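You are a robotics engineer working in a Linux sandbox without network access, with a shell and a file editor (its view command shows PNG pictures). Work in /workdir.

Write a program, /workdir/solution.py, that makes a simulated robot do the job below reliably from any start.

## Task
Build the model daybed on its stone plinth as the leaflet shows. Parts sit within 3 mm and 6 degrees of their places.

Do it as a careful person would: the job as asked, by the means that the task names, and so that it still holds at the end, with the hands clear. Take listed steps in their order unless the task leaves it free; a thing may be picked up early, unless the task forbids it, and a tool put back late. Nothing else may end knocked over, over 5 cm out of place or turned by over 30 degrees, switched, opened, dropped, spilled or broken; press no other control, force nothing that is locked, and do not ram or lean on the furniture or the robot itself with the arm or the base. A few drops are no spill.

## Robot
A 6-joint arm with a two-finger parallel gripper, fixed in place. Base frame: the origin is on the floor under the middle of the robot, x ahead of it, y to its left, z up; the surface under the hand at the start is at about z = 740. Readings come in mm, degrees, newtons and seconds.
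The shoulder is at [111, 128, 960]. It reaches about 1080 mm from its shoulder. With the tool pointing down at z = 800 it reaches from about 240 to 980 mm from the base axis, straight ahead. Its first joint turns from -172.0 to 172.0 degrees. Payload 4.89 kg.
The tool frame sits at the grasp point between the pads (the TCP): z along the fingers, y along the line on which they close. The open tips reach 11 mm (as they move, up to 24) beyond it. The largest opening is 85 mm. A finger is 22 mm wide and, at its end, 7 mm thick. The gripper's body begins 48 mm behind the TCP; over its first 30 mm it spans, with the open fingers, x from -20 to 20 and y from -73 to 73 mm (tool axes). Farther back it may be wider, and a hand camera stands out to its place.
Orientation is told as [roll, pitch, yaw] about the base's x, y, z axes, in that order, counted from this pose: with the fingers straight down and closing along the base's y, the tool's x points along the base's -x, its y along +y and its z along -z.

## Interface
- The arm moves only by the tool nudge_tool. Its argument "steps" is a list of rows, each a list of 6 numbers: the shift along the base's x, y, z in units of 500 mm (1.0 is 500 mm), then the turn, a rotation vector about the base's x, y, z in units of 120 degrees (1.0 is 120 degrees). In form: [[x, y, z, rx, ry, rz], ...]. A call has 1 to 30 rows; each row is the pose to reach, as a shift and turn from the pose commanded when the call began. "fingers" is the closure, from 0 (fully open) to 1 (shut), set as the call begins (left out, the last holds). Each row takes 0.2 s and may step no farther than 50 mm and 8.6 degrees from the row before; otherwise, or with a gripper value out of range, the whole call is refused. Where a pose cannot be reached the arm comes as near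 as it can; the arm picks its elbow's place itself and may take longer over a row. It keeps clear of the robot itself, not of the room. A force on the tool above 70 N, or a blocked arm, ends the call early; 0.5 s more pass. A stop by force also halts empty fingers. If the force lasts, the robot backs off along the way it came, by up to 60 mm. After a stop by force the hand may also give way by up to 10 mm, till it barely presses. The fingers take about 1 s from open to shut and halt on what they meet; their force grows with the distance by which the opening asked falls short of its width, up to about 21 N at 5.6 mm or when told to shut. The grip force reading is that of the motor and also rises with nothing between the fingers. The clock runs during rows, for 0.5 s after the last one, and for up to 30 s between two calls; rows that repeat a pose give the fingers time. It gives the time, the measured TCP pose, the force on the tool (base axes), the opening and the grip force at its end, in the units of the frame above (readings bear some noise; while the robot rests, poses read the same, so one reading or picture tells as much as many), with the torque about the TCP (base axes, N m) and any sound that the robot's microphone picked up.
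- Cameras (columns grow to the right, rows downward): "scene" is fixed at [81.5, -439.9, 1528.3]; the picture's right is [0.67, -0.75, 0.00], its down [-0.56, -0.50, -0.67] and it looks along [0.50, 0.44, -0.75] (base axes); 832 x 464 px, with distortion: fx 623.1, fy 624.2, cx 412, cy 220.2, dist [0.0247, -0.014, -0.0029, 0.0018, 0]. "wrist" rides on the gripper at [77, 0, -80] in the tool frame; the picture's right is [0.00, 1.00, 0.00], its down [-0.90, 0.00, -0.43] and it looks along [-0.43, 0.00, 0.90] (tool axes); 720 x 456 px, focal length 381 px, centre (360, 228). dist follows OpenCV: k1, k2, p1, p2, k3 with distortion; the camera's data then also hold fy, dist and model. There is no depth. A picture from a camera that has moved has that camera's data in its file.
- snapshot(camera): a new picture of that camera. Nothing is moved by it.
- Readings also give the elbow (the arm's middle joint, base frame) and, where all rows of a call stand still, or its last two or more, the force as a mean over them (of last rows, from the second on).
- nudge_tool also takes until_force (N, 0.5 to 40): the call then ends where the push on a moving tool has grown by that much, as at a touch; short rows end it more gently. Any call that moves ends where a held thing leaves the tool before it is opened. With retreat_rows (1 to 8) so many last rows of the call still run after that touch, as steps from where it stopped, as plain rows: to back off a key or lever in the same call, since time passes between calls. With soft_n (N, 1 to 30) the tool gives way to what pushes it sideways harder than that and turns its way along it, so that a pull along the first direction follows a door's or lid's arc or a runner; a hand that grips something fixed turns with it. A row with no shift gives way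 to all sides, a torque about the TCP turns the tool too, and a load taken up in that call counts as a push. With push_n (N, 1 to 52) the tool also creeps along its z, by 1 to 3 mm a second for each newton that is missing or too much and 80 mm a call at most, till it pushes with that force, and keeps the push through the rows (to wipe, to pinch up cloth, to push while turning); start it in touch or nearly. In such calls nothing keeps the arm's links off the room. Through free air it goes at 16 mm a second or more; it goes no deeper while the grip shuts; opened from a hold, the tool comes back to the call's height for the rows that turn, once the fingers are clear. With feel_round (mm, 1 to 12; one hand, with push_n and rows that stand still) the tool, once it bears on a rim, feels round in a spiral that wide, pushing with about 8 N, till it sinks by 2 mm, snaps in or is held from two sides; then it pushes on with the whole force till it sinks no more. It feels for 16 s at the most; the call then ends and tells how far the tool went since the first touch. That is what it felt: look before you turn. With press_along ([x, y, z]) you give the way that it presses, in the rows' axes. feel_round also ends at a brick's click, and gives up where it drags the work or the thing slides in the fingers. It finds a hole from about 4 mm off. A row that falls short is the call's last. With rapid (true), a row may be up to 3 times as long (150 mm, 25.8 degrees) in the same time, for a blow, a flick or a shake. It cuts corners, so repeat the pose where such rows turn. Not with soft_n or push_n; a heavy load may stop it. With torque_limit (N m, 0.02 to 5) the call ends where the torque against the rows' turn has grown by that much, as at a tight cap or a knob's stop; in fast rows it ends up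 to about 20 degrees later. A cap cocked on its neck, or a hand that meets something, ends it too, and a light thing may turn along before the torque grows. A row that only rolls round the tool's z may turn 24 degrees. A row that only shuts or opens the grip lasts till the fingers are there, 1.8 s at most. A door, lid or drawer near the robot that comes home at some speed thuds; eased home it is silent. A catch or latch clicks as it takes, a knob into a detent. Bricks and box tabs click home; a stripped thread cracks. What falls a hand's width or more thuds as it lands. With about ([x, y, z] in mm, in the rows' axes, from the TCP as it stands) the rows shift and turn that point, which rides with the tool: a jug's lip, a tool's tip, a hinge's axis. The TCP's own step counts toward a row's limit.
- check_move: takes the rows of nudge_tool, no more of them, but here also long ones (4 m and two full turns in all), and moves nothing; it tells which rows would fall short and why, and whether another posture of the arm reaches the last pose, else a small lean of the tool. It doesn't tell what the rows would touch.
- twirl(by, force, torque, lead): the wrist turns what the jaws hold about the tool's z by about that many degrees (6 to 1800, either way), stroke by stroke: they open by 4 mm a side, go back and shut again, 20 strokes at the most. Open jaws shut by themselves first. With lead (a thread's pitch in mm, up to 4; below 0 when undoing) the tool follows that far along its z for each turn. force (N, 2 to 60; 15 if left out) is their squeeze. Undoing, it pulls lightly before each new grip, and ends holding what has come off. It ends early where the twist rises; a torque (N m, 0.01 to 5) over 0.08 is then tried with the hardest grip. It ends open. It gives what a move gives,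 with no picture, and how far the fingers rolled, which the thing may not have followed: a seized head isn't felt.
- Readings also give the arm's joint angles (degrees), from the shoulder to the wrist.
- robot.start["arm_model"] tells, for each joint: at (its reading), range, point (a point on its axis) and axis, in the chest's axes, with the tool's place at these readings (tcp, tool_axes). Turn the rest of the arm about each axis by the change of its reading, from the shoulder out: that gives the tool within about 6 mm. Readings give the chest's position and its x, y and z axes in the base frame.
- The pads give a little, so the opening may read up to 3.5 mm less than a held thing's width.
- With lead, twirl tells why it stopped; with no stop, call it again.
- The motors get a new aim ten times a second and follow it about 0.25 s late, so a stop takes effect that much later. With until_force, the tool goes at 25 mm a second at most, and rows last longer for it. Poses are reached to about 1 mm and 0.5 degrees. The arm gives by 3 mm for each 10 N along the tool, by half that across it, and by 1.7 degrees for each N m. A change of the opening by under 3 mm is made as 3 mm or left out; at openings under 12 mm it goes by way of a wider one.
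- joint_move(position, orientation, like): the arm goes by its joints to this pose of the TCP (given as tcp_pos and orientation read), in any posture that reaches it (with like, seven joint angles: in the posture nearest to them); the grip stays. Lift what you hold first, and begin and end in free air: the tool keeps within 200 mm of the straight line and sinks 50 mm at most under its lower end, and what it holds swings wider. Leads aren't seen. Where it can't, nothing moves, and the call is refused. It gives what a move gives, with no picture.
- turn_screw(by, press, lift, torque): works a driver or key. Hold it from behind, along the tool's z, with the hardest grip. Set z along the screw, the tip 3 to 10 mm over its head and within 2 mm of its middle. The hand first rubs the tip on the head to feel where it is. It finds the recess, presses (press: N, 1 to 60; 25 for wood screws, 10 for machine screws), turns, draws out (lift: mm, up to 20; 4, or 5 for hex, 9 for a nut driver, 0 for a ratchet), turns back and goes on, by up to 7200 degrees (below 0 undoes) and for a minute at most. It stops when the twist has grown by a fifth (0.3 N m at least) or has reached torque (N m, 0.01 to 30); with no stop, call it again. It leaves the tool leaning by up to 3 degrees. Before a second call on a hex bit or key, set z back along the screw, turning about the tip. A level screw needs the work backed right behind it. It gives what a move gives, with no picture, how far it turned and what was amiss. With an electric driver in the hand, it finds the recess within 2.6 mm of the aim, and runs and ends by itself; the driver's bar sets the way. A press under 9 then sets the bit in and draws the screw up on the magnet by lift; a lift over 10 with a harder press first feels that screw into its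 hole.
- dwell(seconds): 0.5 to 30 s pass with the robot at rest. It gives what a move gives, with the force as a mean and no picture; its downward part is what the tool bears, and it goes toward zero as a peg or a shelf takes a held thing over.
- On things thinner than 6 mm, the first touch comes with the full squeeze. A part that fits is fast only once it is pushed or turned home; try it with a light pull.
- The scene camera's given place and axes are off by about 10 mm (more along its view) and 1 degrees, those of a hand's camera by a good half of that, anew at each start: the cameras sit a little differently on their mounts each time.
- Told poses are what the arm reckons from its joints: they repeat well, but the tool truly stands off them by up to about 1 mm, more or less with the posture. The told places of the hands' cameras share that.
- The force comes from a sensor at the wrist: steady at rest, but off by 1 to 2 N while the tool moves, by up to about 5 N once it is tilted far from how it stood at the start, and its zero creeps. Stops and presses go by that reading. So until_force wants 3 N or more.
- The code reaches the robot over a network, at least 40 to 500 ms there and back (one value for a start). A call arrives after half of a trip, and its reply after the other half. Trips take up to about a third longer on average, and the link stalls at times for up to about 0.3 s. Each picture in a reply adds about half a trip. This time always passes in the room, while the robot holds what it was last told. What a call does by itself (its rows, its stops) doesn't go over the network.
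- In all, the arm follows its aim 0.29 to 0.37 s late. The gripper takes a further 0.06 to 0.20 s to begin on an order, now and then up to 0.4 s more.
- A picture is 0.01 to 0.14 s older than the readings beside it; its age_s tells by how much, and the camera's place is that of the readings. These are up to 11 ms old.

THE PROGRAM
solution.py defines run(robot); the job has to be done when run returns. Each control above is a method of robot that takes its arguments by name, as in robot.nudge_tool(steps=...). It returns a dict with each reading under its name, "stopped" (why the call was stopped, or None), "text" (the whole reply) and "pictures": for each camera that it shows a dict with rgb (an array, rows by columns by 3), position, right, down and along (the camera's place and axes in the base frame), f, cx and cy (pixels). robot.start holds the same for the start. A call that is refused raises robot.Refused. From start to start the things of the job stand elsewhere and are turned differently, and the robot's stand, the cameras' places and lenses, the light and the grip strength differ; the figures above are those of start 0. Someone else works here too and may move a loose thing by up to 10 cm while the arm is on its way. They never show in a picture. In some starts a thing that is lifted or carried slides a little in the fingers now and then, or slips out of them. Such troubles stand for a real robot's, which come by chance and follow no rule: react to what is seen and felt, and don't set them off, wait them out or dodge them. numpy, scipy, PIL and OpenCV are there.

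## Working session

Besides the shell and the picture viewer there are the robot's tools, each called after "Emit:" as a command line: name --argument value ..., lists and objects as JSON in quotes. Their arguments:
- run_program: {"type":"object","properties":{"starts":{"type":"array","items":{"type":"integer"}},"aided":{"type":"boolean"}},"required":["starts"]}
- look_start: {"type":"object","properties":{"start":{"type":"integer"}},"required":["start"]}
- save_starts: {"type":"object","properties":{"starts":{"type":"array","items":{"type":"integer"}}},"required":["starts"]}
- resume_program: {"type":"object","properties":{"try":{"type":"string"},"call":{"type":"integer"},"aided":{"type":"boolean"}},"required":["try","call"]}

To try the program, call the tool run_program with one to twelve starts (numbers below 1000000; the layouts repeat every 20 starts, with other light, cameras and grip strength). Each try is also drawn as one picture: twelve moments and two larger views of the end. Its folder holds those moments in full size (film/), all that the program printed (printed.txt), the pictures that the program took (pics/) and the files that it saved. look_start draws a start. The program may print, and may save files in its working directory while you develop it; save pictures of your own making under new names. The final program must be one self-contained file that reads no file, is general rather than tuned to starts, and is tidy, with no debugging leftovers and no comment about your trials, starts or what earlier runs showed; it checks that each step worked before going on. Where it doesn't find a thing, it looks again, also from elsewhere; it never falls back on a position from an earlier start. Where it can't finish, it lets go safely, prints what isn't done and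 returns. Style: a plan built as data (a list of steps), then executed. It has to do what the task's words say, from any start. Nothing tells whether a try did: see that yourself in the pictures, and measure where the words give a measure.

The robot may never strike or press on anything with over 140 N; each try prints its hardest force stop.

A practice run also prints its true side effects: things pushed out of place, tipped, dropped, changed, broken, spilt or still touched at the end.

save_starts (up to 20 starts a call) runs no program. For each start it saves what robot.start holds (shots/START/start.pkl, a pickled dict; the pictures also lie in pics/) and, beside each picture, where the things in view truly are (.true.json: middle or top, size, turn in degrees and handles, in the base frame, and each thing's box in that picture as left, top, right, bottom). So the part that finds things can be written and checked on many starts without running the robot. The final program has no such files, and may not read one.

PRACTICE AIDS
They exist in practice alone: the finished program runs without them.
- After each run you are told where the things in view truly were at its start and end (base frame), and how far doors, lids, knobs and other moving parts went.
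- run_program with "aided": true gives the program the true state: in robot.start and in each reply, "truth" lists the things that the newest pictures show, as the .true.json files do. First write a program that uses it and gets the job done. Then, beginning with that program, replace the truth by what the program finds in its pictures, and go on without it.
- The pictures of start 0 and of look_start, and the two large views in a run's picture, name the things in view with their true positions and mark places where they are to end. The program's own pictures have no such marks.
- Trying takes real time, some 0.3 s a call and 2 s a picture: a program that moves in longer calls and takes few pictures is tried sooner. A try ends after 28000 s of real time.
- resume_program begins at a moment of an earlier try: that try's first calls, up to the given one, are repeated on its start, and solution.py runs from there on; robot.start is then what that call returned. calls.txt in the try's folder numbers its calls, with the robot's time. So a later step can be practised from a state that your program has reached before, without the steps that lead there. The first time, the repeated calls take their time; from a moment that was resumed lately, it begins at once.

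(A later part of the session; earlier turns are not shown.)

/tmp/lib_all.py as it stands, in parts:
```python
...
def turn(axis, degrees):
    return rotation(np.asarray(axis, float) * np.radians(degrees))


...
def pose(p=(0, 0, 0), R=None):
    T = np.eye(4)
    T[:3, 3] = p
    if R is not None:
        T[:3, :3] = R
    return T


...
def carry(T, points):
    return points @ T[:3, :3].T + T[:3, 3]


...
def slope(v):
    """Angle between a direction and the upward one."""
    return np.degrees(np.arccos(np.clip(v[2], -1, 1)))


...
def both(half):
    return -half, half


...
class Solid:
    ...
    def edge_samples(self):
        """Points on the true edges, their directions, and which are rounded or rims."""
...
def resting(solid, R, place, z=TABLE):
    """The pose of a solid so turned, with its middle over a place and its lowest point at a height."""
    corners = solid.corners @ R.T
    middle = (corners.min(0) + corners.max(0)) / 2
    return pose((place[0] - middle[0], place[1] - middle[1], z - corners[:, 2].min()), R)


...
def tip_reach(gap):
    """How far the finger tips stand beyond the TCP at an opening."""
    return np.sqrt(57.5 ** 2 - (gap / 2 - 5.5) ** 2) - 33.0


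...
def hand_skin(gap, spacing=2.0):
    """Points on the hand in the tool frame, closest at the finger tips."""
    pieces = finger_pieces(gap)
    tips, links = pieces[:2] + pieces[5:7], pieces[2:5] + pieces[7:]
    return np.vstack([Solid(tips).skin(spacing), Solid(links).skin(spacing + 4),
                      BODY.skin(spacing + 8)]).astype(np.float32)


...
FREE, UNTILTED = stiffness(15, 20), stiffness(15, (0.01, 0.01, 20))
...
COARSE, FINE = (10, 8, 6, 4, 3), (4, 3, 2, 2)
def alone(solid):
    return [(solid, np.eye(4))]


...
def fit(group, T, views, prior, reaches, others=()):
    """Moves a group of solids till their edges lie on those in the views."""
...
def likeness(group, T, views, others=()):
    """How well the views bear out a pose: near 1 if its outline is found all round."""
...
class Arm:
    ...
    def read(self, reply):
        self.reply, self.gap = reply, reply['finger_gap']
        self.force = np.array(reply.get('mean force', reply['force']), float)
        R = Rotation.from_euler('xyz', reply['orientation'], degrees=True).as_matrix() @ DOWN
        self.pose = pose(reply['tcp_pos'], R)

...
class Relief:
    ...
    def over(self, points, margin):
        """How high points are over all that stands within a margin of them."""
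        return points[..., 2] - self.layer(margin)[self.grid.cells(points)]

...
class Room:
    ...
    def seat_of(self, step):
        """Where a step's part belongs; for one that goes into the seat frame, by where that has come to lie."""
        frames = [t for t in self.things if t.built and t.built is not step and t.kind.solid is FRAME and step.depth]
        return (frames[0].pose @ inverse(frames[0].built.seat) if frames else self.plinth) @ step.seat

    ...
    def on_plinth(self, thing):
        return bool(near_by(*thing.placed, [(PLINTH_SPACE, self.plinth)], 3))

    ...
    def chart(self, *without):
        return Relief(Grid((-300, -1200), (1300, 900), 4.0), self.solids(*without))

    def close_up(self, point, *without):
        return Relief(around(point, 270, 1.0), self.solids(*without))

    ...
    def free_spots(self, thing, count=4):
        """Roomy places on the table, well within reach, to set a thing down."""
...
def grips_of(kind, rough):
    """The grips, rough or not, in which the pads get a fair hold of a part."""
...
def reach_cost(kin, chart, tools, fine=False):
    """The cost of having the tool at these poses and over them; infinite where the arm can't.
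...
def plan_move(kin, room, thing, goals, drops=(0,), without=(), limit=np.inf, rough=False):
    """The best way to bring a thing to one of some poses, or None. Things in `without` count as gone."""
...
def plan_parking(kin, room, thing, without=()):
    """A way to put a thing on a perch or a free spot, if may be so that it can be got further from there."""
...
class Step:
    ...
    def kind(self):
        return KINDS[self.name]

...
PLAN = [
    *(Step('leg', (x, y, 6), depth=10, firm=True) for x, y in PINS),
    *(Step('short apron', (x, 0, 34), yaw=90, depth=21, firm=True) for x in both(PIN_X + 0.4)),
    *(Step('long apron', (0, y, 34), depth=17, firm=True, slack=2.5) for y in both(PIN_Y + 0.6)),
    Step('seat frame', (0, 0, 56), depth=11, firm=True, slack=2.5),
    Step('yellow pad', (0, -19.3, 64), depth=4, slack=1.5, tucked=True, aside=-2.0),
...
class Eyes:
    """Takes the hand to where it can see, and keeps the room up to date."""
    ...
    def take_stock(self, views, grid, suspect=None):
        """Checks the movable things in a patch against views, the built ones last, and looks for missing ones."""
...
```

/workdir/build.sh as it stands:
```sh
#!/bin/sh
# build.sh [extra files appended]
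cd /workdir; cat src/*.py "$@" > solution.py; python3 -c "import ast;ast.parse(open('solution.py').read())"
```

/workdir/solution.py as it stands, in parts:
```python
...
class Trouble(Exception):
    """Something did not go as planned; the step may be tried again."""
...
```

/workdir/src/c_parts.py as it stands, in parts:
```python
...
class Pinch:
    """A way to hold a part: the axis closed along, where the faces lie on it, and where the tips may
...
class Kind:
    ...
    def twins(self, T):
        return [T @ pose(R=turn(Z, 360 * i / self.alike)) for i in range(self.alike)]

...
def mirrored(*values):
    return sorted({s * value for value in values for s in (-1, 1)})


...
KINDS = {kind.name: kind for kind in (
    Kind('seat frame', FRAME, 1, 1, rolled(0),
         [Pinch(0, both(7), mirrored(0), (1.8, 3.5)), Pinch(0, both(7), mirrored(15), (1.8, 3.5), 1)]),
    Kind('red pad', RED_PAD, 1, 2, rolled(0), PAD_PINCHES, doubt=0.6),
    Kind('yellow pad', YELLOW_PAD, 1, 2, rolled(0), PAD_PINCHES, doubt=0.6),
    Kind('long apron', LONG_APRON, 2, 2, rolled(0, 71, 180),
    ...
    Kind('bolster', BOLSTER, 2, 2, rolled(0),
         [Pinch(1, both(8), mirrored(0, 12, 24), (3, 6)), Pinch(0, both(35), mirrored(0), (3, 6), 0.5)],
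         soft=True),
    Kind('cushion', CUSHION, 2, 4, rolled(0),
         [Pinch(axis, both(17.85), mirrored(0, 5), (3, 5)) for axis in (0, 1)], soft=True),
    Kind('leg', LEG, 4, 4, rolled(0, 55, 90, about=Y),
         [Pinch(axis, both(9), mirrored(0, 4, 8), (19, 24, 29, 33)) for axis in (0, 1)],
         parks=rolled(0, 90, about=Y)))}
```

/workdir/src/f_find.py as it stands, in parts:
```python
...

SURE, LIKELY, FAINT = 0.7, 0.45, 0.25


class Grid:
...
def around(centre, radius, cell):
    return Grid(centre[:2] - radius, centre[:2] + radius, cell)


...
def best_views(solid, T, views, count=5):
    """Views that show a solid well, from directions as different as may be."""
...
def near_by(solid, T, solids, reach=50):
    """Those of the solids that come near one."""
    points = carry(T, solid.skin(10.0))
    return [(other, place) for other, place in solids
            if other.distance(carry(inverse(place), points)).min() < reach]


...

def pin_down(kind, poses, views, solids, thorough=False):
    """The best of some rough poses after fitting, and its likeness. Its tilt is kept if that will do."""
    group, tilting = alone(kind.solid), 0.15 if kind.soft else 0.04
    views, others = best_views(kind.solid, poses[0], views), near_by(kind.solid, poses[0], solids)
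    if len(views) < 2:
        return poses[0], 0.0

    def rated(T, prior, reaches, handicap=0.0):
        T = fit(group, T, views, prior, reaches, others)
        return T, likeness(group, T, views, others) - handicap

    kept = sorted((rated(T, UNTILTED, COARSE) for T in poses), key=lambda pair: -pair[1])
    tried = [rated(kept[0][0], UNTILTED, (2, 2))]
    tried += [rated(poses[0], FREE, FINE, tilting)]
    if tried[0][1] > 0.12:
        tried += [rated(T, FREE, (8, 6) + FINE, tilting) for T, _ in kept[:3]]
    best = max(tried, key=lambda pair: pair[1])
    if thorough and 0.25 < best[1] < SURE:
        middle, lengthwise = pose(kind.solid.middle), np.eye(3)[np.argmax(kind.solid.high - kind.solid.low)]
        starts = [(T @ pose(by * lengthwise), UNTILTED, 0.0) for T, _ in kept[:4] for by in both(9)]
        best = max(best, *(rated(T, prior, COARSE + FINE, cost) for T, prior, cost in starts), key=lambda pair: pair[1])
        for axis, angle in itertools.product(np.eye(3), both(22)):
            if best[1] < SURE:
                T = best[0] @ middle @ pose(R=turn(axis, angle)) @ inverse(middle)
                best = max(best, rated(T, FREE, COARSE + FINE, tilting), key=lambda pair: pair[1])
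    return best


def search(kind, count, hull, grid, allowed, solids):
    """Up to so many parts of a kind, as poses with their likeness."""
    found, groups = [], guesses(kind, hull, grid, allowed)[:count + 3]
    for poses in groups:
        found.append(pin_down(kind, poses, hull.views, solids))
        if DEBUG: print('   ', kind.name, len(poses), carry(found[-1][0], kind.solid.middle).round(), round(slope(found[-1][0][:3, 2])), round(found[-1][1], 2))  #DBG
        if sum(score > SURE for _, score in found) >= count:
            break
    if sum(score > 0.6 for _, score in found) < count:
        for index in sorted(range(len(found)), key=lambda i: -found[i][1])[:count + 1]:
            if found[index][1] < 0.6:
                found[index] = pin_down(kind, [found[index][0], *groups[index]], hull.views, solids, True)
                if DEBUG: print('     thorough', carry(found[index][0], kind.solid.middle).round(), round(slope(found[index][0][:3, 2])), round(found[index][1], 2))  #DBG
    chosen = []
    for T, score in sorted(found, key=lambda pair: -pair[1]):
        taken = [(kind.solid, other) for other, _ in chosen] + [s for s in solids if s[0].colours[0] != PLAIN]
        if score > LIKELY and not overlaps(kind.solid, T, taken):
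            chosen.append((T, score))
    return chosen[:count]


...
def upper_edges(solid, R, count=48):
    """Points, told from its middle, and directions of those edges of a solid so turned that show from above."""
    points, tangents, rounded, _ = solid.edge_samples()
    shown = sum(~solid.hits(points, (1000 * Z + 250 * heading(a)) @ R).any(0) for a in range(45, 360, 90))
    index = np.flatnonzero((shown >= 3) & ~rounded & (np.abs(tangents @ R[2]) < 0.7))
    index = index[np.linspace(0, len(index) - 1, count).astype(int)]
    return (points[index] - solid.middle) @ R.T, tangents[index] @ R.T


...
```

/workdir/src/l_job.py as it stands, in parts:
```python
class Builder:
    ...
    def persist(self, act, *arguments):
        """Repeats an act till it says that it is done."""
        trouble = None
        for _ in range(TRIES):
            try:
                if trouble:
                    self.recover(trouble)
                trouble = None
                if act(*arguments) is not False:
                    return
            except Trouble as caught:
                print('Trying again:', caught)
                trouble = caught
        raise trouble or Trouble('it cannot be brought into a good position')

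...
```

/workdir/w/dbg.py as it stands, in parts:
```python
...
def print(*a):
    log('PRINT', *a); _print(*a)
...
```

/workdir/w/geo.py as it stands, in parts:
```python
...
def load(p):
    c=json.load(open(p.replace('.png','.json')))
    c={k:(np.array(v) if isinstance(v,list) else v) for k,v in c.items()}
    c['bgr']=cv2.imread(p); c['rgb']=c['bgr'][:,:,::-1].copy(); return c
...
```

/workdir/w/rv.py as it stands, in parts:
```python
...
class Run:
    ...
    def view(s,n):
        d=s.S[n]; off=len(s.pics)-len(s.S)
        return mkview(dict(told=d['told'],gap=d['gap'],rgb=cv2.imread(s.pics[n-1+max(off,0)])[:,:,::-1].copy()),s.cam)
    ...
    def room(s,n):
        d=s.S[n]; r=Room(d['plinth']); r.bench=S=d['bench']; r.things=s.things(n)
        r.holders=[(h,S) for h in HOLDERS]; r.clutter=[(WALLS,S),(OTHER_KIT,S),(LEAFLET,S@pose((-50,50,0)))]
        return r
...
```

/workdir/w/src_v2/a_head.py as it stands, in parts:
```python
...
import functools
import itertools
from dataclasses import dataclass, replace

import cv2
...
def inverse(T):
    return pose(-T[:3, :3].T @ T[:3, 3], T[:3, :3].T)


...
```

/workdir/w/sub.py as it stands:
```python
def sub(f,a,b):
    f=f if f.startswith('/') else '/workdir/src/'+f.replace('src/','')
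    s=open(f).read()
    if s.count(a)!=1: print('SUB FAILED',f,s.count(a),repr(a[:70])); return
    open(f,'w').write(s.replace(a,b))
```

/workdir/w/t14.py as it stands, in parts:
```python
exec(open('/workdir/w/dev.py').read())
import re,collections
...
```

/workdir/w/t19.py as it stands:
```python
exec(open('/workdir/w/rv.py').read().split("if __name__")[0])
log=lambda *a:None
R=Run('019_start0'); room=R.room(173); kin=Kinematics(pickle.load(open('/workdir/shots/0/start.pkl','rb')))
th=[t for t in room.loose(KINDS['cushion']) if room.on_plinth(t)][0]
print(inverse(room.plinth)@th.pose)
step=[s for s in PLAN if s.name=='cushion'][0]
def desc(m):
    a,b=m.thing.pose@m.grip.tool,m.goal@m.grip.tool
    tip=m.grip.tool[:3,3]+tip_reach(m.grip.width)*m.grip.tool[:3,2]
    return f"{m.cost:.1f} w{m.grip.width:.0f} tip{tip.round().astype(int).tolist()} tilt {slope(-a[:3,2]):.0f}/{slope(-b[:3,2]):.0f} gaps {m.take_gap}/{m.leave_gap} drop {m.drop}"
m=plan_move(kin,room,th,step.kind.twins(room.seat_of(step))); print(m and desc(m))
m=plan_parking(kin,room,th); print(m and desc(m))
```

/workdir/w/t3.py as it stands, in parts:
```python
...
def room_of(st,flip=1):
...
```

View /workdir/w/a.png

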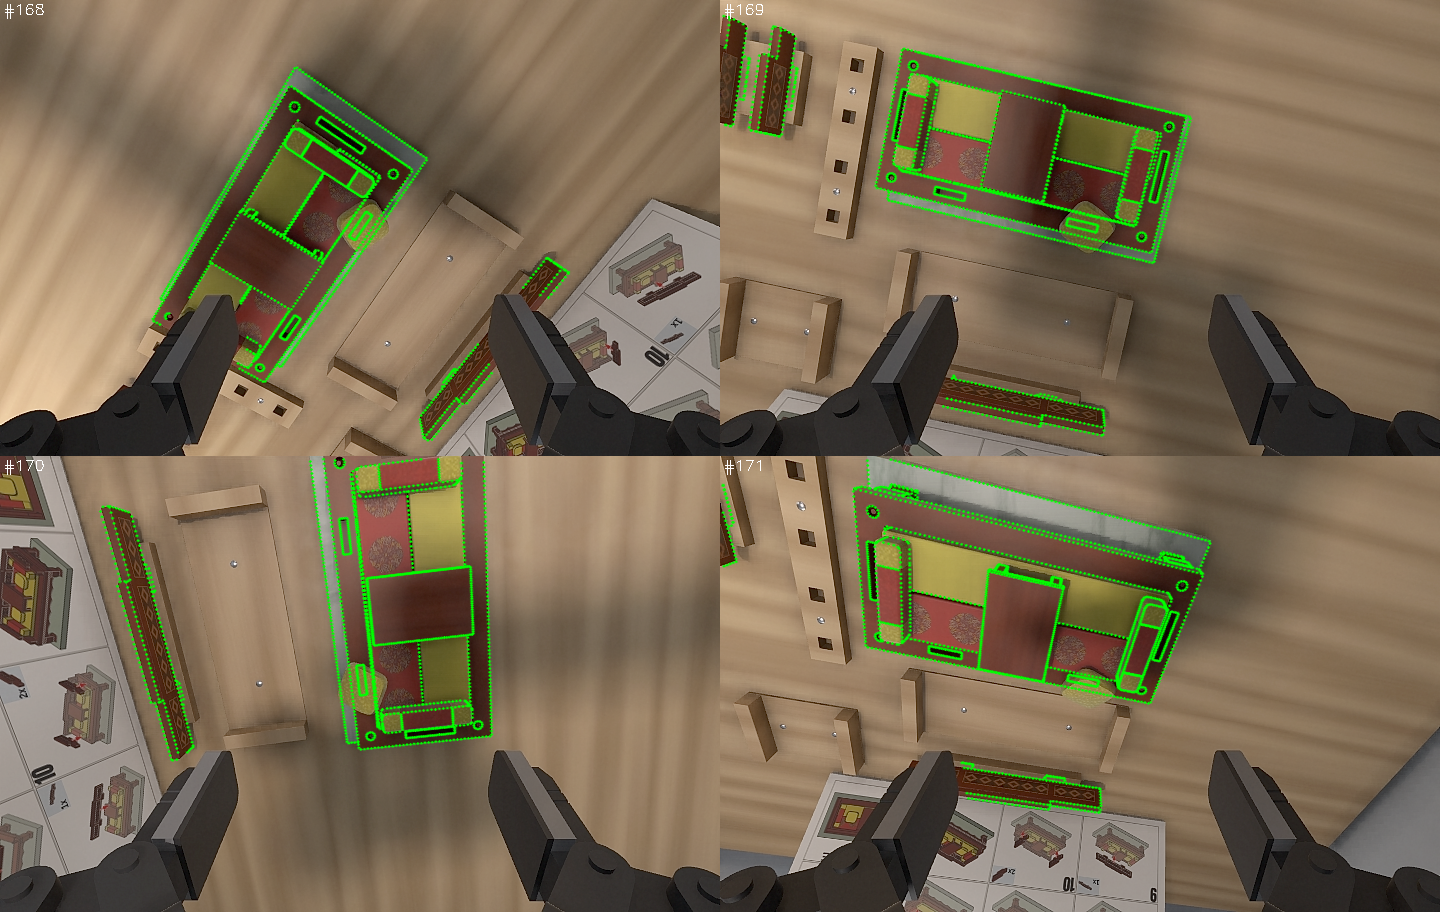

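```bash
cd /workdir && cat > /tmp/e.py <<'E'
exec(open('/workdir/w/sub.py').read())
sub('c_parts.py',"""         [Pinch(1, both(8), mirrored(0, 12, 24), (3, 6)), Pinch(0, both(35), mirrored(0), (3, 6), 0.5)],
         soft=True),""","""         [Pinch(1, both(8), mirrored(0, 12, 24), (3, 6)), Pinch(0, both(35), mirrored(0), (3, 6), 0.5),
          Pinch(1, both(8), mirrored(0, 12, 24, 36), (6, 9), 1, rough=True),
          Pinch(0, both(35), mirrored(0, 6), (6, 9), 1, rough=True)],
         soft=True),""")
sub('c_parts.py',"""         [Pinch(axis, both(17.85), mirrored(0, 5), (3, 5)) for axis in (0, 1)], soft=True),""",
"""         [Pinch(axis, both(17.85), mirrored(0, 5), (3, 5)) for axis in (0, 1)]
         + [Pinch(axis, both(17.85), mirrored(0, 5, 10), (3, 5, 6.5), 1, rough=True) for axis in (0, 1)],
         soft=True),""")
E
python3 /tmp/e.py; cat >> w/t19.py <<'E'
for rough in (False,True):
  G=grips_of(th.kind,rough); print(len(G))
  relief=room.close_up(th.middle,th); chart=room.chart(th)
  tools=np.array([g.tool for g in G]); c=reach_cost(kin,chart,th.pose@tools)
  res=[]
  for g,cc in zip(G,c):
    if np.isfinite(cc):
        tool=th.pose@g.tool
        W=carry(tool,hand_skin(round(g.width))); res.append((relief.over(W,1.2).min().round(1),relief.over(carry(tool,hand_skin(round(g.width+7))),1.2).min().round(1),(g.tool[:3,3]+tip_reach(g.width)*g.tool[:3,2]).round().tolist(),g.tool[:3,1].round().tolist(),round(slope(-tool[:3,2]))))
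  for r in sorted(res,key=lambda r:-min(r[:2]))[:6]: print(r)
E
python3 w/t19.py
```

```text
[[ -0.46   0.88   0.07 -59.62]
 [ -0.88  -0.45  -0.15  48.1 ]
 [ -0.1   -0.13   0.99  72.47]
 [  0.     0.     0.     1.  ]]
None
None
820
(np.float64(-2.2), np.float64(-2.2), [-5.0, 0.0, 5.0], [0.0, -1.0, 0.0], 55)
(np.float64(-3.4), np.float64(-3.0), [5.0, 0.0, 5.0], [0.0, 1.0, 0.0], 9)
(np.float64(-3.4), np.float64(-3.0), [5.0, 0.0, 5.0], [0.0, -1.0, 0.0], 9)
(np.float64(-4.2), np.float64(-4.2), [-5.0, 0.0, 3.0], [0.0, -1.0, 0.0], 55)
(np.float64(-5.3), np.float64(-4.9), [5.0, 0.0, 5.0], [0.0, 1.0, 0.0], 17)
(np.float64(-5.3), np.float64(-4.9), [5.0, 0.0, 5.0], [0.0, -1.0, -0.0], 17)
1900
(np.float64(1.0), np.float64(1.1), [-10.0, 0.0, 6.0], [0.0, -1.0, 0.0], 45)
(np.float64(1.0), np.float64(1.2), [-10.0, 0.0, 5.0], [0.0, -1.0, 0.0], 35)
(np.float64(-0.3), np.float64(-0.2), [-10.0, 0.0, 6.0], [0.0, -1.0, 0.0], 55)
(np.float64(-0.5), np.float64(-0.3), [-10.0, 0.0, 5.0], [0.0, -1.0, 0.0], 45)
(np.float64(-0.8), np.float64(-0.7), [-5.0, 0.0, 6.0], [0.0, -1.0, 0.0], 55)
(np.float64(-1.0), np.float64(-0.7), [-10.0, 0.0, 3.0], [0.0, 1.0, 0.0], 35)
```

```bash
cd /workdir && cat > /tmp/e.py <<'E'
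exec(open('/workdir/w/sub.py').read())
sub('c_parts.py',"""mirrored(0, 5, 10), (3, 5, 6.5), 1, rough=True)""","""mirrored(0, 5, 10), (5, 7, 8.5, 10), 1, rough=True)""")
sub('c_parts.py',"""mirrored(0, 12, 24, 36), (6, 9), 1""","""mirrored(0, 12, 24, 36), (6, 9, 11), 1""")
sub('c_parts.py',"""mirrored(0, 6), (6, 9), 1""","""mirrored(0, 6), (6, 9, 11), 1""")
E
python3 /tmp/e.py; python3 w/t19.py | grep -v float; cat > w/t20.py <<'E'
exec(open('/workdir/w/t3.py').read().split("if __name__")[0])
for st in (4,):
 room,kin=room_of(st)
 k=KINDS['low table']
 th=[t for t in room.things if t.kind is k][0]
 spots=room.free_spots(th); old=th.pose
 for R in (turn(X,180),turn(X,90),turn(Y,90)):
  for yaw in (0,60,120):
    th.pose=resting(k.solid,turn(Z,yaw)@R,spots[0]); t0=time.time(); out=[]
    step=[s for s in PLAN if s.kind is k][0]
    for i in range(3):
        if plan_move(kin,room,th,k.twins(room.seat_of(step))): out.append('OK'); break
        m=plan_parking(kin,room,th)
        if not m: out.append('-'); break
        out.append((desc(m),round(slope(m.goal[:3,2])))); th.pose=m.goal
    print(round(slope(R[:,2])),yaw,out,round(time.time()-t0,1))
E
python3 w/t20.py
```

```text
[[ -0.46   0.88   0.07 -59.62]
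 [ -0.88  -0.45  -0.15  48.1 ]
 [ -0.1   -0.13   0.99  72.47]
 [  0.     0.     0.     1.  ]]
None
3.0 w36 tip[0, 10, 10] tilt 9/0 gaps 43/48 drop 0
820
2624Traceback (most recent call last):
  File "/workdir/w/t20.py", line 5, in <module>
    th=[t for t in room.things if t.kind is k][0]
       ~~~~~~~~~~~~~~~~~~~~~~~~~~~~~~~~~~~~~~~^^^
IndexError: list index out of range
```

```bash
cd /workdir && sed -i 's/for st in (4,):/for st in (0,7):/; s/th=\[t for t in room.things if t.kind is k\]\[0\]/th=Thing(k,pose((600,0,740))); room.things=[t for t in room.things if t.kind is not k]+[th]/' w/t20.py && python3 w/t20.py
```

```text
180 0 [('6.5 w66 tip[0, 6, 14] tilt 40/50 gaps 84/78 drop 0', 90), ('5.5 w70 tip[0, -10, 12] tilt 40/50 gaps 85/82 drop 0', 0), 'OK'] 6.5
180 60 [('6.6 w66 tip[0, 6, 11] tilt 50/40 gaps 84/78 drop 0', 90), ('5.6 w70 tip[0, -10, 12] tilt 50/40 gaps 85/82 drop 0', 0), 'OK'] 1.3
180 120 [('1.3 w66 tip[0, -12, 17] tilt 0/0 gaps 84/78 drop 0', 180), ('6.5 w66 tip[0, 6, 14] tilt 40/50 gaps 84/78 drop 0', 90), ('7.1 w70 tip[0, -10, 12] tilt 30/60 gaps 85/82 drop 0', 0)] 2.2
90 0 [('5.5 w70 tip[0, -10, 12] tilt 40/50 gaps 85/82 drop 0', 0), 'OK'] 0.7
90 60 [('5.6 w70 tip[0, -10, 12] tilt 50/40 gaps 85/82 drop 0', 0), 'OK'] 0.7
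90 120 [('0.7 w70 tip[0, -10, 12] tilt 0/0 gaps 85/82 drop 0', 90), ('5.5 w70 tip[0, -10, 12] tilt 40/50 gaps 85/82 drop 0', 0), 'OK'] 1.3
90 0 ['OK'] 0.1
90 60 ['-'] 0.5
90 120 ['-'] 0.6
180 0 [('6.6 w66 tip[0, 6, 11] tilt 50/40 gaps 84/78 drop 0', 90), ('5.6 w70 tip[0, -10, 12] tilt 50/40 gaps 85/82 drop 0', 0), 'OK'] 2.4
180 60 [('6.6 w66 tip[0, 6, 11] tilt 50/40 gaps 84/78 drop 0', 90), ('5.6 w70 tip[0, -10, 12] tilt 50/40 gaps 85/82 drop 0', 0), 'OK'] 2.5
180 120 [('1.3 w66 tip[0, -12, 17] tilt 0/0 gaps 84/78 drop 0', 180), ('6.6 w66 tip[0, 6, 11] tilt 50/40 gaps 84/78 drop 0', 90), ('5.6 w70 tip[0, -10, 12] tilt 50/40 gaps 85/82 drop 0', 0)] 4.0
90 0 [('5.6 w70 tip[0, -10, 12] tilt 50/40 gaps 85/82 drop 0', 0), 'OK'] 1.1
90 60 [('5.6 w70 tip[0, -10, 12] tilt 50/40 gaps 85/82 drop 0', 0), 'OK'] 1.1
90 120 [('0.7 w70 tip[0, -10, 16] tilt 0/0 gaps 85/82 drop 0', 90), ('5.5 w70 tip[0, -10, 12] tilt 40/50 gaps 85/82 drop 0', 0), 'OK'] 1.9
90 0 ['-'] 0.9
90 60 ['-'] 0.9
90 120 [('5.3 w46 tip[15, 0, 12] tilt 40/50 gaps 64/58 drop 0', 0), 'OK'] 0.8
```

```bash
cd /workdir && grep -nE "CHAOS (red|yellow)|found (red|yellow) pad|combed (red|yellow)|check (red|yellow)" runs/019_start*/log.txt | sed 's/  */ /g' | cut -c1-170; cat w/t16.py
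```

```text
runs/019_start0/log.txt:4: 90.3 #028 found red pad [608.26 499.71 746. ] 1 tilt 0 0.89
runs/019_start0/log.txt:5: 90.3 #028 found yellow pad [653.31 414.37 746. ] 3 tilt 0 0.93
runs/019_start0/log.txt:259: 760.3 #127 CHAOS yellow pad model [575.88 93.87 833.92] [-13.52 1.72 88.05]
runs/019_start0/log.txt:264: 780.0 #131 found yellow pad [569.22 109.82 813.88] 112 tilt 0 0.71
runs/019_start0/log.txt:290: 858.8 #142 check red pad [609.14 454.72 746. ] [-0.25 -0.8 -0.5 0. 0. -0.09] 0.78
runs/019_start16/log.txt:4: 86.5 #028 found red pad [631.75 583.31 746. ] -1 tilt 0 0.86
runs/019_start16/log.txt:5: 86.5 #028 found yellow pad [797.13 491.7 746. ] 177 tilt 0 0.86
runs/019_start16/log.txt:203: 569.9 #098 check red pad [630.63 538.32 746. ] [ 0.2 0.17 -0.76 0. 0. -0.01] 0.75
runs/019_start16/log.txt:209: 584.6 #100 CHAOS red pad model [624.36 159.81 854.13] [ 0.21 52.2 108.48]
runs/019_start16/log.txt:215: 603.8 #104 found red pad [618.97 176.82 813.61] 108 tilt 0 0.63
runs/019_start16/log.txt:285: 700.8 #131 check red pad [619.84 177.13 813.96] [ 4.94 -15.23 -0.65 0. 0. -0.12] 0.74
exec(open('/workdir/w/rv.py').read().split("if __name__")[0])
DEBUG=False
R=Run(sys.argv[1]); N=max(R.S); views=[R.view(n) for n in range(N-3,N+1)]
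for name in ('cushion','bolster','low table','armrest','backrest'):
    room=R.room(N); th=[t for t in room.things if t.kind.name==name][0]; k=th.kind
    t0=time.time()
    T,s=comb(k,views,[(PLINTH,room.plinth)]+[t.placed for t in room.things if t is not th],room.plinth); t1=time.time()-t0
    F,f=comb(k,views,[(PLINTH,room.plinth)]+[t.placed for t in room.things],room.plinth)
    print(name,'%.2f'%s,np.round(apart(k.nearest(T,th.pose),th.pose),1),'false %.2f'%f,round(t1),'s')
```

```bash
cd /workdir && cat > /tmp/e.py <<'E'
exec(open('/workdir/w/sub.py').read())
s=open('/workdir/src/f_find.py').read()
a=s.index('def pin_down'); b=s.index('def search(')
s=s[:a]+'''def pin_down(kind, poses, views, solids, thorough=False):
    """The best of some rough poses after fitting, and its likeness. Its tilt is kept if that will do."""
    solid, tilting = kind.solid, 0.15 if kind.soft else 0.04
    views, others = best_views(solid, poses[0], views), near_by(solid, poses[0], solids)
    if len(views) < 2:
        return poses[0], 0.0

    def rated(T, prior, reaches, handicap=0.0):
        T = fit(alone(solid), T, views, prior, reaches, others)
        return T, likeness(alone(solid), T, views, others) - handicap

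    kept = sorted((rated(T, UNTILTED, COARSE) for T in poses), key=rating, reverse=True)
    tried = [rated(kept[0][0], UNTILTED, (2, 2)), rated(poses[0], FREE, FINE, tilting)]
    if tried[0][1] > 0.12:
        tried += [rated(T, FREE, (8, 6) + FINE, tilting) for T, _ in kept[:3]]
    middle, lengthwise = pose(solid.middle), np.eye(3)[np.argmax(solid.high - solid.low)]
    best = max(tried, key=rating)
    if thorough and FAINT < best[1] < SURE:
        best = max(best, *(rated(T @ pose(by * lengthwise), UNTILTED, COARSE + FINE)
                           for T, _ in kept[:4] for by in both(9)), key=rating)
        for axis, angle in itertools.product(np.eye(3), both(22)):
            if best[1] < SURE:
                T = best[0] @ middle @ pose(R=turn(axis, angle)) @ inverse(middle)
                best = max(best, rated(T, FREE, COARSE + FINE, tilting), key=rating)
    if solid.radius > 90 and FAINT < best[1] < 0.9:
        best = max(best, *(rated(best[0] @ pose(by * lengthwise), UNTILTED, (6,) + FINE, 0.02)
                           for by in mirrored(8, 16, 24)), key=rating)
    return best


'''+s[b:]
s=s.replace("key=lambda pair: -pair[1]","key=rating, reverse=True").replace("SURE, LIKELY, FAINT = 0.7, 0.45, 0.25\n","SURE, LIKELY, FAINT = 0.7, 0.45, 0.25\nrating = operator.itemgetter(1)\n")
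open('/workdir/src/f_find.py','w').write(s)
sub('a_head.py',"import itertools\n","import itertools\nimport operator\n")
E
python3 /tmp/e.py; cat > w/t21.py <<'E'
exec(open('/workdir/w/rv.py').read().split("if __name__")[0])
def log(*a): print(*[x.round(2) if isinstance(x,np.ndarray) else x for x in a])
R=Run(sys.argv[1]); N=int(sys.argv[2]); views=[R.view(n) for n in range(N-3,N+1)]
room=R.room(N); e=Eyes.__new__(Eyes); e.room=room
room.things=[t for t in room.things if not (t.kind.name in sys.argv[3:] and not t.built and room.on_plinth(t))]
t0=time.time(); e.take_stock(views,around(room.plinth[:3,3],210,3.0)); print(time.time()-t0)
E
python3 w/t21.py 019_start0 131 | grep -E "found|comb|^[0-9]"; python3 w/t21.py 019_start16 104 | grep -E "found|comb|^[0-9]"
```

```text
  found red pad [624.14 161.21 813.46] 108 tilt 0 0.7724668204351911
1.2818446159362793Traceback (most recent call last):
  File "/workdir/w/t21.py", line 6, in <module>
    t0=time.time(); e.take_stock(views,around(room.plinth[:3,3],210,3.0)); print(time.time()-t0)
                    ~~~~~~~~~~~~^^^^^^^^^^^^^^^^^^^^^^^^^^^^^^^^^^^^^^^^^
  File "/tmp/lib_all.py", line 1784, in take_stock
    self.find_missing(views, grid)
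    ~~~~~~~~~~~~~~~~~^^^^^^^^^^^^^
  File "/tmp/lib_all.py", line 1800, in find_missing
    T, score = comb(kind, views, known, room.plinth)
               ~~~~^^^^^^^^^^^^^^^^^^^^^^^^^^^^^^^^^
  File "/tmp/lib_all.py", line 1160, in comb
    points, tangents = upper_edges(solid, R)
                       ~~~~~~~~~~~^^^^^^^^^^
  File "/tmp/lib_all.py", line 1146, in upper_edges
    index = index[np.linspace(0, len(index) - 1, count).astype(int)]
            ~~~~~^^^^^^^^^^^^^^^^^^^^^^^^^^^^^^^^^^^^^^^^^^^^^^^^^^^
IndexError: index 0 is out of bounds for axis 0 with size 0
```

```bash
cd /workdir && cat > /tmp/e.py <<'E'
exec(open('/workdir/w/sub.py').read())
sub('f_find.py',"""    index = np.flatnonzero((shown >= 3) & ~rounded & (np.abs(tangents @ R[2]) < 0.7))
""","""    upper = (shown >= 3) & (np.abs(tangents @ R[2]) < 0.7)
    index = np.flatnonzero(upper & ~rounded if (upper & ~rounded).sum() > count / 2 else upper)
""")
E
python3 /tmp/e.py; sed -i 's/^R=Run/DEBUG=True\nR=Run/' w/t21.py; python3 w/t21.py 019_start0 131 | grep -E "pad|comb|^[0-9]"; cat > /tmp/t.py <<'E'
exec(open('/workdir/w/dev.py').read())
for k in KINDS.values():
    for R in k.rests:
        p,t,r,_=k.solid.edge_samples()
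        P,T=upper_edges(k.solid,R); print(k.name,len(p),(~r).sum(),len(np.unique(P,axis=0)),np.ptp(P,axis=0).round())
E
python3 /tmp/t.py
```

```text
    yellow pad 1 [580.  98. 746.] 0 0.0
    yellow pad 1 [539. 161. 741.] 0 0.01
     comb 0.67 [577.  95. 812.] -68 0 0.81
     comb 0.53 [575.  97. 820.] 112 10 0.74
     comb 0.52 [577.  93. 808.] 112 10 0.73
     comb 0.5 [573. 103. 816.] -68 10 0.72
     comb 0.49 [577.  93. 816.] -68 10 0.72
     comb 0.48 [575.  99. 812.] 110 10 0.72
     comb 0.36 [577.  99. 800.] 117 10 0.66
     comb 0.35 [577.  89. 820.] -70 10 0.65
     comb 0.35 [595. -59. 760.] -7 10 0.23
     comb 0.34 [575.  97. 804.] 110 10 0.65
     comb 0.33 [589. -57. 760.] -5 10 0.25
     comb 0.33 [565. 119. 816.] -63 10 0.52
  combed yellow pad [575.51  94.58 813.61] -68 tilt 1 0.8110698836334761
8.458799123764038
seat frame 1432 1432 48 [230. 112.   4.]
red pad 640 0 48 [193.  37.   1.]
yellow pad 640 0 48 [193.  37.   1.]
long apron 984 984 48 [226.  18.   0.]
long apron 984 984 48 [217.  24.  17.]
long apron 984 984 48 [226.  18.  17.]
backrest 740 740 48 [220.   8.   6.]
backrest 740 740 48 [220.  45.   3.]
backrest 740 740 48 [220.  33.  36.]
low table 832 832 48 [70. 46.  0.]
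low table 832 832 48 [69. 23. 38.]
low table 832 832 48 [70. 46. 20.]
short apron 708 708 48 [108.  18.   5.]
short apron 708 708 48 [107.  25.  18.]
short apron 708 708 48 [108.  21.   6.]
short apron 708 708 48 [108.  18.  12.]
armrest 550 550 48 [94.  8.  9.]
armrest 550 550 48 [94. 36.  3.]
armrest 550 550 48 [94. 36.  3.]
armrest 550 550 48 [94. 27. 29.]
armrest 550 550 48 [94. 27. 29.]
bolster 380 260 47 [69. 15.  0.]
cushion 384 156 48 [33. 33.  0.]
leg 920 644 48 [18. 18. 47.]
leg 920 644 48 [53. 18. 33.]
leg 920 644 48 [61. 18. 13.]
```

```bash
cd /workdir && cat > /tmp/e.py <<'E'
exec(open('/workdir/w/sub.py').read())
sub('l_job.py',"""            except Trouble as caught:
                print('Trying again:', caught)
                trouble = caught
""","""            except (Trouble, self.arm.robot.Refused, ValueError, LookupError) as caught:
                print('Trying again:', caught)
                if not isinstance(caught, Trouble): log('  !CRASH', __import__('traceback').format_exc())  #DBG
                trouble = caught
""")
sub('l_job.py',"raise trouble or Trouble('it cannot be brought into a good position')","raise Trouble(trouble or 'a part cannot be brought into a good position')")
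E
python3 /tmp/e.py; cat > final.sh <<'E'
#!/bin/sh
cd /workdir; cat src/*.py | grep -v '#DBG' > solution.py
python3 - <<'P'
import re,ast
s=open('/workdir/solution.py').read()
s=re.sub(r'\n{4,}','\n\n\n',s).rstrip()+'\n'
ast.parse(s); open('/workdir/solution.py','w').write(s)
P
E
chmod +x final.sh; ./final.sh; python3 -m pyflakes solution.py 2>&1 | head; awk 'length>120' solution.py | wc -l; wc -l solution.py; ./build.sh w/dbg.py
```

```text
python3.13: No module named pyflakes
3
2220 solution.py
```

Emit:
run_program --starts '[10,21,22,23]'

```text
start 10: the program ran to its end; ended at 821 s after 471 calls; force stops 0; side effects: none; picture: runs/020_start10/film.png
truly, at the start (base frame, mm): stone plinth middle [518.0, 143.0, 748.0], turned 178.0 degrees; model leg middle [569.0, -282.0, 770.0], turned 113.0 degrees; model leg middle [718.0, -76.0, 770.0], turned -57.0 degrees; model leg middle [536.0, 22.0, 770.0], turned 143.0 degrees; model leg middle [795.0, -138.0, 773.0], turned 68.0 degrees; short apron middle [764.0, -269.0, 751.0], turned -13.0 degrees; long apron middle [700.0, 83.0, 756.0], turned -90.0 degrees; short apron middle [732.0, -177.0, 751.0], turned -80.0 degrees; long apron middle [750.0, 83.0, 756.0], turned -90.0 degrees; seat frame middle [659.0, 289.0, 746.0], turned 1.0 degrees; yellow model pad middle [715.0, 412.0, 746.0], turned -5.0 degrees; red model pad middle [464.0, 374.0, 746.0], turned 82.0 degrees; model backrest middle [805.0, 83.0, 764.0], turned -90.0 degrees; model armrest middle [555.0, -166.0, 760.0], turned 0.0 degrees; model armrest middle [555.0, -212.0, 760.0], turned 0.0 degrees; model bolster middle [390.0, -2.0, 747.0], turned -103.0 degrees
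truly, at the end (base frame, mm): stone plinth middle [518.0, 143.0, 748.0], turned 178.0 degrees; model leg middle [621.0, 95.0, 776.0], turned 88.0 degrees; model leg middle [413.0, 101.0, 776.0], turned -92.0 degrees; model leg middle [416.0, 191.0, 776.0], turned 179.0 degrees; short apron middle [415.0, 146.0, 785.0], turned -91.0 degrees; long apron middle [518.0, 98.0, 785.0], turned -2.0 degrees; seat frame middle [518.0, 143.0, 802.0], turned -2.0 degrees; yellow model pad middle [518.0, 124.0, 810.0], turned -2.0 degrees; red model pad middle [519.0, 162.0, 810.0], turned -1.0 degrees; model backrest middle [520.0, 190.0, 820.0], turned -2.0 degrees; model armrest middle [624.0, 136.0, 816.0], turned 89.0 degrees; model armrest middle [412.0, 141.0, 816.0], turned 89.0 degrees; model bolster middle [604.0, 141.0, 823.0], turned -2.0 degrees; model cushion middle [469.0, 144.0, 823.0], turned 179.0 degrees; model bolster middle [433.0, 145.0, 823.0], turned 178.0 degrees; model cushion middle [569.0, 141.0, 823.0], turned -92.0 degrees
Trying again: the yellow pad is not in the fingers
Trying again: the red pad is not in the fingers

start 21: the program ran to its end; ended at 1059 s after 587 calls; force stops 0; side effects: none; picture: runs/020_start21/film.png
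truly, at the start (base frame, mm): stone plinth middle [596.0, 139.0, 748.0], turned 26.0 degrees; model leg middle [559.0, 306.0, 770.0], turned -171.0 degrees; model leg middle [860.0, -20.0, 770.0], turned 58.0 degrees; model leg middle [696.0, -210.0, 770.0], turned -64.0 degrees; model leg middle [678.0, -153.0, 770.0], turned -178.0 degrees; short apron middle [916.0, -129.0, 756.0], turned -125.0 degrees; long apron middle [850.0, 183.0, 756.0], turned -90.0 degrees; short apron middle [1035.0, -145.0, 751.0], turned -68.0 degrees; long apron middle [900.0, 183.0, 756.0], turned -90.0 degrees; seat frame middle [805.0, 405.0, 746.0], turned 6.0 degrees; yellow model pad middle [847.0, 529.0, 746.0], turned 0.0 degrees; red model pad middle [745.0, 594.0, 746.0], turned 6.0 degrees; model backrest middle [955.0, 183.0, 764.0], turned -90.0 degrees; model armrest middle [705.0, -66.0, 760.0], turned 0.0 degrees; model armrest middle [705.0, -112.0, 760.0], turned 0.0 degrees; model bolster middle [934.0, -210.0, 747.0], turned -88.0 degrees
truly, at the end (base frame, mm): stone plinth middle [596.0, 139.0, 748.0], turned 26.0 degrees; model leg middle [709.0, 144.0, 776.0], turned -154.0 degrees; model leg middle [483.0, 134.0, 776.0], turned 26.0 degrees; model leg middle [522.0, 53.0, 776.0], turned -64.0 degrees; long apron middle [616.0, 98.0, 785.0], turned 26.0 degrees; short apron middle [502.0, 93.0, 785.0], turned 116.0 degrees; seat frame middle [596.0, 140.0, 802.0], turned -154.0 degrees; yellow model pad middle [588.0, 158.0, 810.0], turned 26.0 degrees; red model pad middle [604.0, 124.0, 810.0], turned 26.0 degrees; model backrest middle [936.0, 178.0, 753.0], turned -90.0 degrees; model armrest middle [705.0, -66.0, 760.0], turned 0.0 degrees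; model armrest middle [705.0, -112.0, 760.0], turned 0.0 degrees; model bolster middle [518.0, 103.0, 823.0], turned -154.0 degrees; model cushion middle [641.0, 163.0, 823.0], turned -64.0 degrees; model bolster middle [674.0, 178.0, 823.0], turned 26.0 degrees; model cushion middle [551.0, 119.0, 823.0], turned -64.0 degrees
Trying again: the backrest is not in the fingers
Trying again: there is no way to take the backrest
Trying again: there is no way to take the backrest
Trying again: there is no way to take the backrest
Trying again: there is no way to take the backrest
Trying again: there is no way to take the backrest
Trying again: there is no way to take the backrest
Trying again: there is no way to take the backrest
Trying again: there is no way to take the backrest
Trying again: there is no way to take the backrest
Trying again: there is no way to take the backrest
Trying again: there is no way to take the backrest
Trying again: there is no way to take the backrest
Trying again: there is no way to take the backrest
Trying again: there is no way to take the backrest
Trying again: there is no way to take the backrest
Giving up: there is no way to take the backrest. Not put in: backrest, armrest, armrest

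start 22: the program ran to its end; ended at 1152 s after 631 calls; force stops 0; side effects: none; picture: runs/020_start22/film.png
truly, at the start (base frame, mm): stone plinth middle [578.0, 191.0, 748.0], turned -88.0 degrees; model leg middle [402.0, 143.0, 770.0], turned -11.0 degrees; model leg middle [447.0, 77.0, 770.0], turned -30.0 degrees; model leg middle [726.0, -187.0, 770.0], turned 161.0 degrees; model leg middle [323.0, 113.0, 770.0], turned -164.0 degrees; short apron middle [765.0, -42.0, 761.0], turned -90.0 degrees; long apron middle [700.0, 183.0, 756.0], turned -90.0 degrees; short apron middle [855.0, -92.0, 751.0], turned -88.0 degrees; long apron middle [771.0, 183.0, 753.0], turned -94.0 degrees; seat frame middle [527.0, 408.0, 746.0], turned 3.0 degrees; yellow model pad middle [643.0, 517.0, 746.0], turned -7.0 degrees; red model pad middle [567.0, 586.0, 746.0], turned 2.0 degrees; model backrest middle [805.0, 183.0, 764.0], turned -90.0 degrees; model armrest middle [555.0, -66.0, 760.0], turned 0.0 degrees; model armrest middle [555.0, -112.0, 760.0], turned 0.0 degrees; model bolster middle [666.0, -97.0, 747.0], turned -82.0 degrees
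truly, at the end (base frame, mm): stone plinth middle [578.0, 191.0, 748.0], turned -88.0 degrees; model leg middle [536.0, 86.0, 776.0], turned 1.0 degrees; model leg middle [530.0, 294.0, 776.0], turned -88.0 degrees; model leg middle [626.0, 88.0, 776.0], turned -89.0 degrees; long apron middle [532.0, 190.0, 785.0], turned 92.0 degrees; short apron middle [580.0, 87.0, 785.0], turned -178.0 degrees; seat frame middle [577.0, 190.0, 802.0], turned -88.0 degrees; yellow model pad middle [558.0, 190.0, 810.0], turned 92.0 degrees; red model pad middle [596.0, 190.0, 810.0], turned -88.0 degrees; model backrest middle [624.0, 191.0, 820.0], turned 92.0 degrees; model armrest middle [569.0, 296.0, 816.0], turned 2.0 degrees; model armrest middle [576.0, 85.0, 816.0], turned 2.0 degrees; model bolster middle [579.0, 105.0, 823.0], turned -88.0 degrees; model cushion middle [575.0, 242.0, 823.0], turned 2.0 degrees; model bolster middle [575.0, 276.0, 823.0], turned 92.0 degrees; model cushion middle [578.0, 141.0, 823.0], turned -88.0 degrees
Trying again: the red pad is not in the fingers
Trying again: there is no way to take the armrest
Trying again: there is no way to take the armrest
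Trying again: there is no way to take the armrest
Trying again: there is no way to take the armrest
Trying again: there is no way to take the armrest
Trying again: there is no way to take the armrest
Trying again: there is no way to take the armrest
Trying again: there is no way to take the armrest
Trying again: there is no way to take the armrest
Trying again: there is no way to take the armrest
Trying again: there is no way to take the armrest
Trying again: there is no way to take the armrest
Trying again: there is no way to take the armrest
Trying again: there is no way to take the armrest
Trying again: there is no way to take the armrest
Giving up: there is no way to take the armrest. Not put in: armrest

start 23: the program ran to its end; ended at 873 s after 477 calls; force stops 0; side effects: none; picture: runs/020_start23/film.png
truly, at the start (base frame, mm): stone plinth middle [626.0, 185.0, 748.0], turned -92.0 degrees; model leg middle [769.0, 17.0, 770.0], turned -104.0 degrees; model leg middle [526.0, -137.0, 770.0], turned 76.0 degrees; model leg middle [724.0, -127.0, 770.0], turned 95.0 degrees; model leg middle [470.0, 140.0, 770.0], turned -146.0 degrees; short apron middle [925.0, -171.0, 751.0], turned -70.0 degrees; long apron middle [750.0, 183.0, 756.0], turned -90.0 degrees; short apron middle [838.0, -49.0, 754.0], turned -149.0 degrees; long apron middle [800.0, 183.0, 756.0], turned -90.0 degrees; seat frame middle [633.0, 412.0, 746.0], turned 3.0 degrees; yellow model pad middle [671.0, 517.0, 746.0], turned 3.0 degrees; red model pad middle [709.0, 586.0, 746.0], turned 176.0 degrees; model backrest middle [855.0, 183.0, 764.0], turned -90.0 degrees; model armrest middle [605.0, -66.0, 760.0], turned 0.0 degrees; model armrest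 middle [605.0, -112.0, 760.0], turned 0.0 degrees; model bolster middle [729.0, -67.0, 747.0], turned -94.0 degrees
truly, at the end (base frame, mm): stone plinth middle [626.0, 185.0, 748.0], turned -92.0 degrees; model leg middle [585.0, 291.0, 776.0], turned 88.0 degrees; model leg middle [578.0, 83.0, 776.0], turned 178.0 degrees; seat frame middle [626.0, 185.0, 802.0], turned -92.0 degrees; yellow model pad middle [606.0, 186.0, 810.0], turned 88.0 degrees; red model pad middle [644.0, 185.0, 810.0], turned -92.0 degrees; model backrest middle [673.0, 183.0, 820.0], turned 88.0 degrees; model armrest middle [618.0, 79.0, 816.0], turned -2.0 degrees; model armrest middle [624.0, 291.0, 816.0], turned -2.0 degrees; model bolster middle [628.0, 271.0, 823.0], turned -92.0 degrees; model cushion middle [627.0, 236.0, 823.0], turned 88.0 degrees; model bolster middle [622.0, 99.0, 823.0], turned 88.0 degrees; model cushion middle [624.0, 134.0, 823.0], turned -93.0 degrees; model table middle [625.0, 184.0, 828.0], turned -92.0 degrees
Trying again: the low table is not in the fingers
```

```bash
cd /workdir; for i in $(seq 0 19); do python3 -c "
import json;t=json.load(open('shots/$i/pics/000_scene.true.json'));print($i,t['things'][0]['yaw'],end=' | ')"; done; python3 -c "
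import json;t=json.load(open('shots/1/pics/000_scene.true.json'));print(t.keys(),t['things'][0],t['things'][1])"
```

```text
0 -91.0 | 1 26.0 | 2 -89.0 | 3 -92.0 | 4 -91.0 | 5 -90.0 | 6 -92.0 | 7 -135.0 | 8 130.0 | 9 -90.0 | 10 178.0 | 11 17.0 | 12 -91.0 | 13 -2.0 | 14 -90.0 | 15 -175.0 | 16 -92.0 | 17 -88.0 | 18 -64.0 | 19 -90.0 | dict_keys(['time_s', 'things']) {'name': 'stone plinth', 'centre': [596.0, 139.0, 748.0], 'size': [260.0, 140.0, 16.0], 'yaw': 26.0, 'tilt': 0, 'foot_top_z': [740.0, 756.0], 'box': [249, 205, 407, 332]} {'name': 'model leg', 'centre': [559.0, 306.0, 770.0], 'size': [18.0, 18.0, 61.0], 'yaw': -171.0, 'tilt': 0, 'foot_top_z': [740.0, 801.0], 'box': [255, 196, 273, 226]}
```

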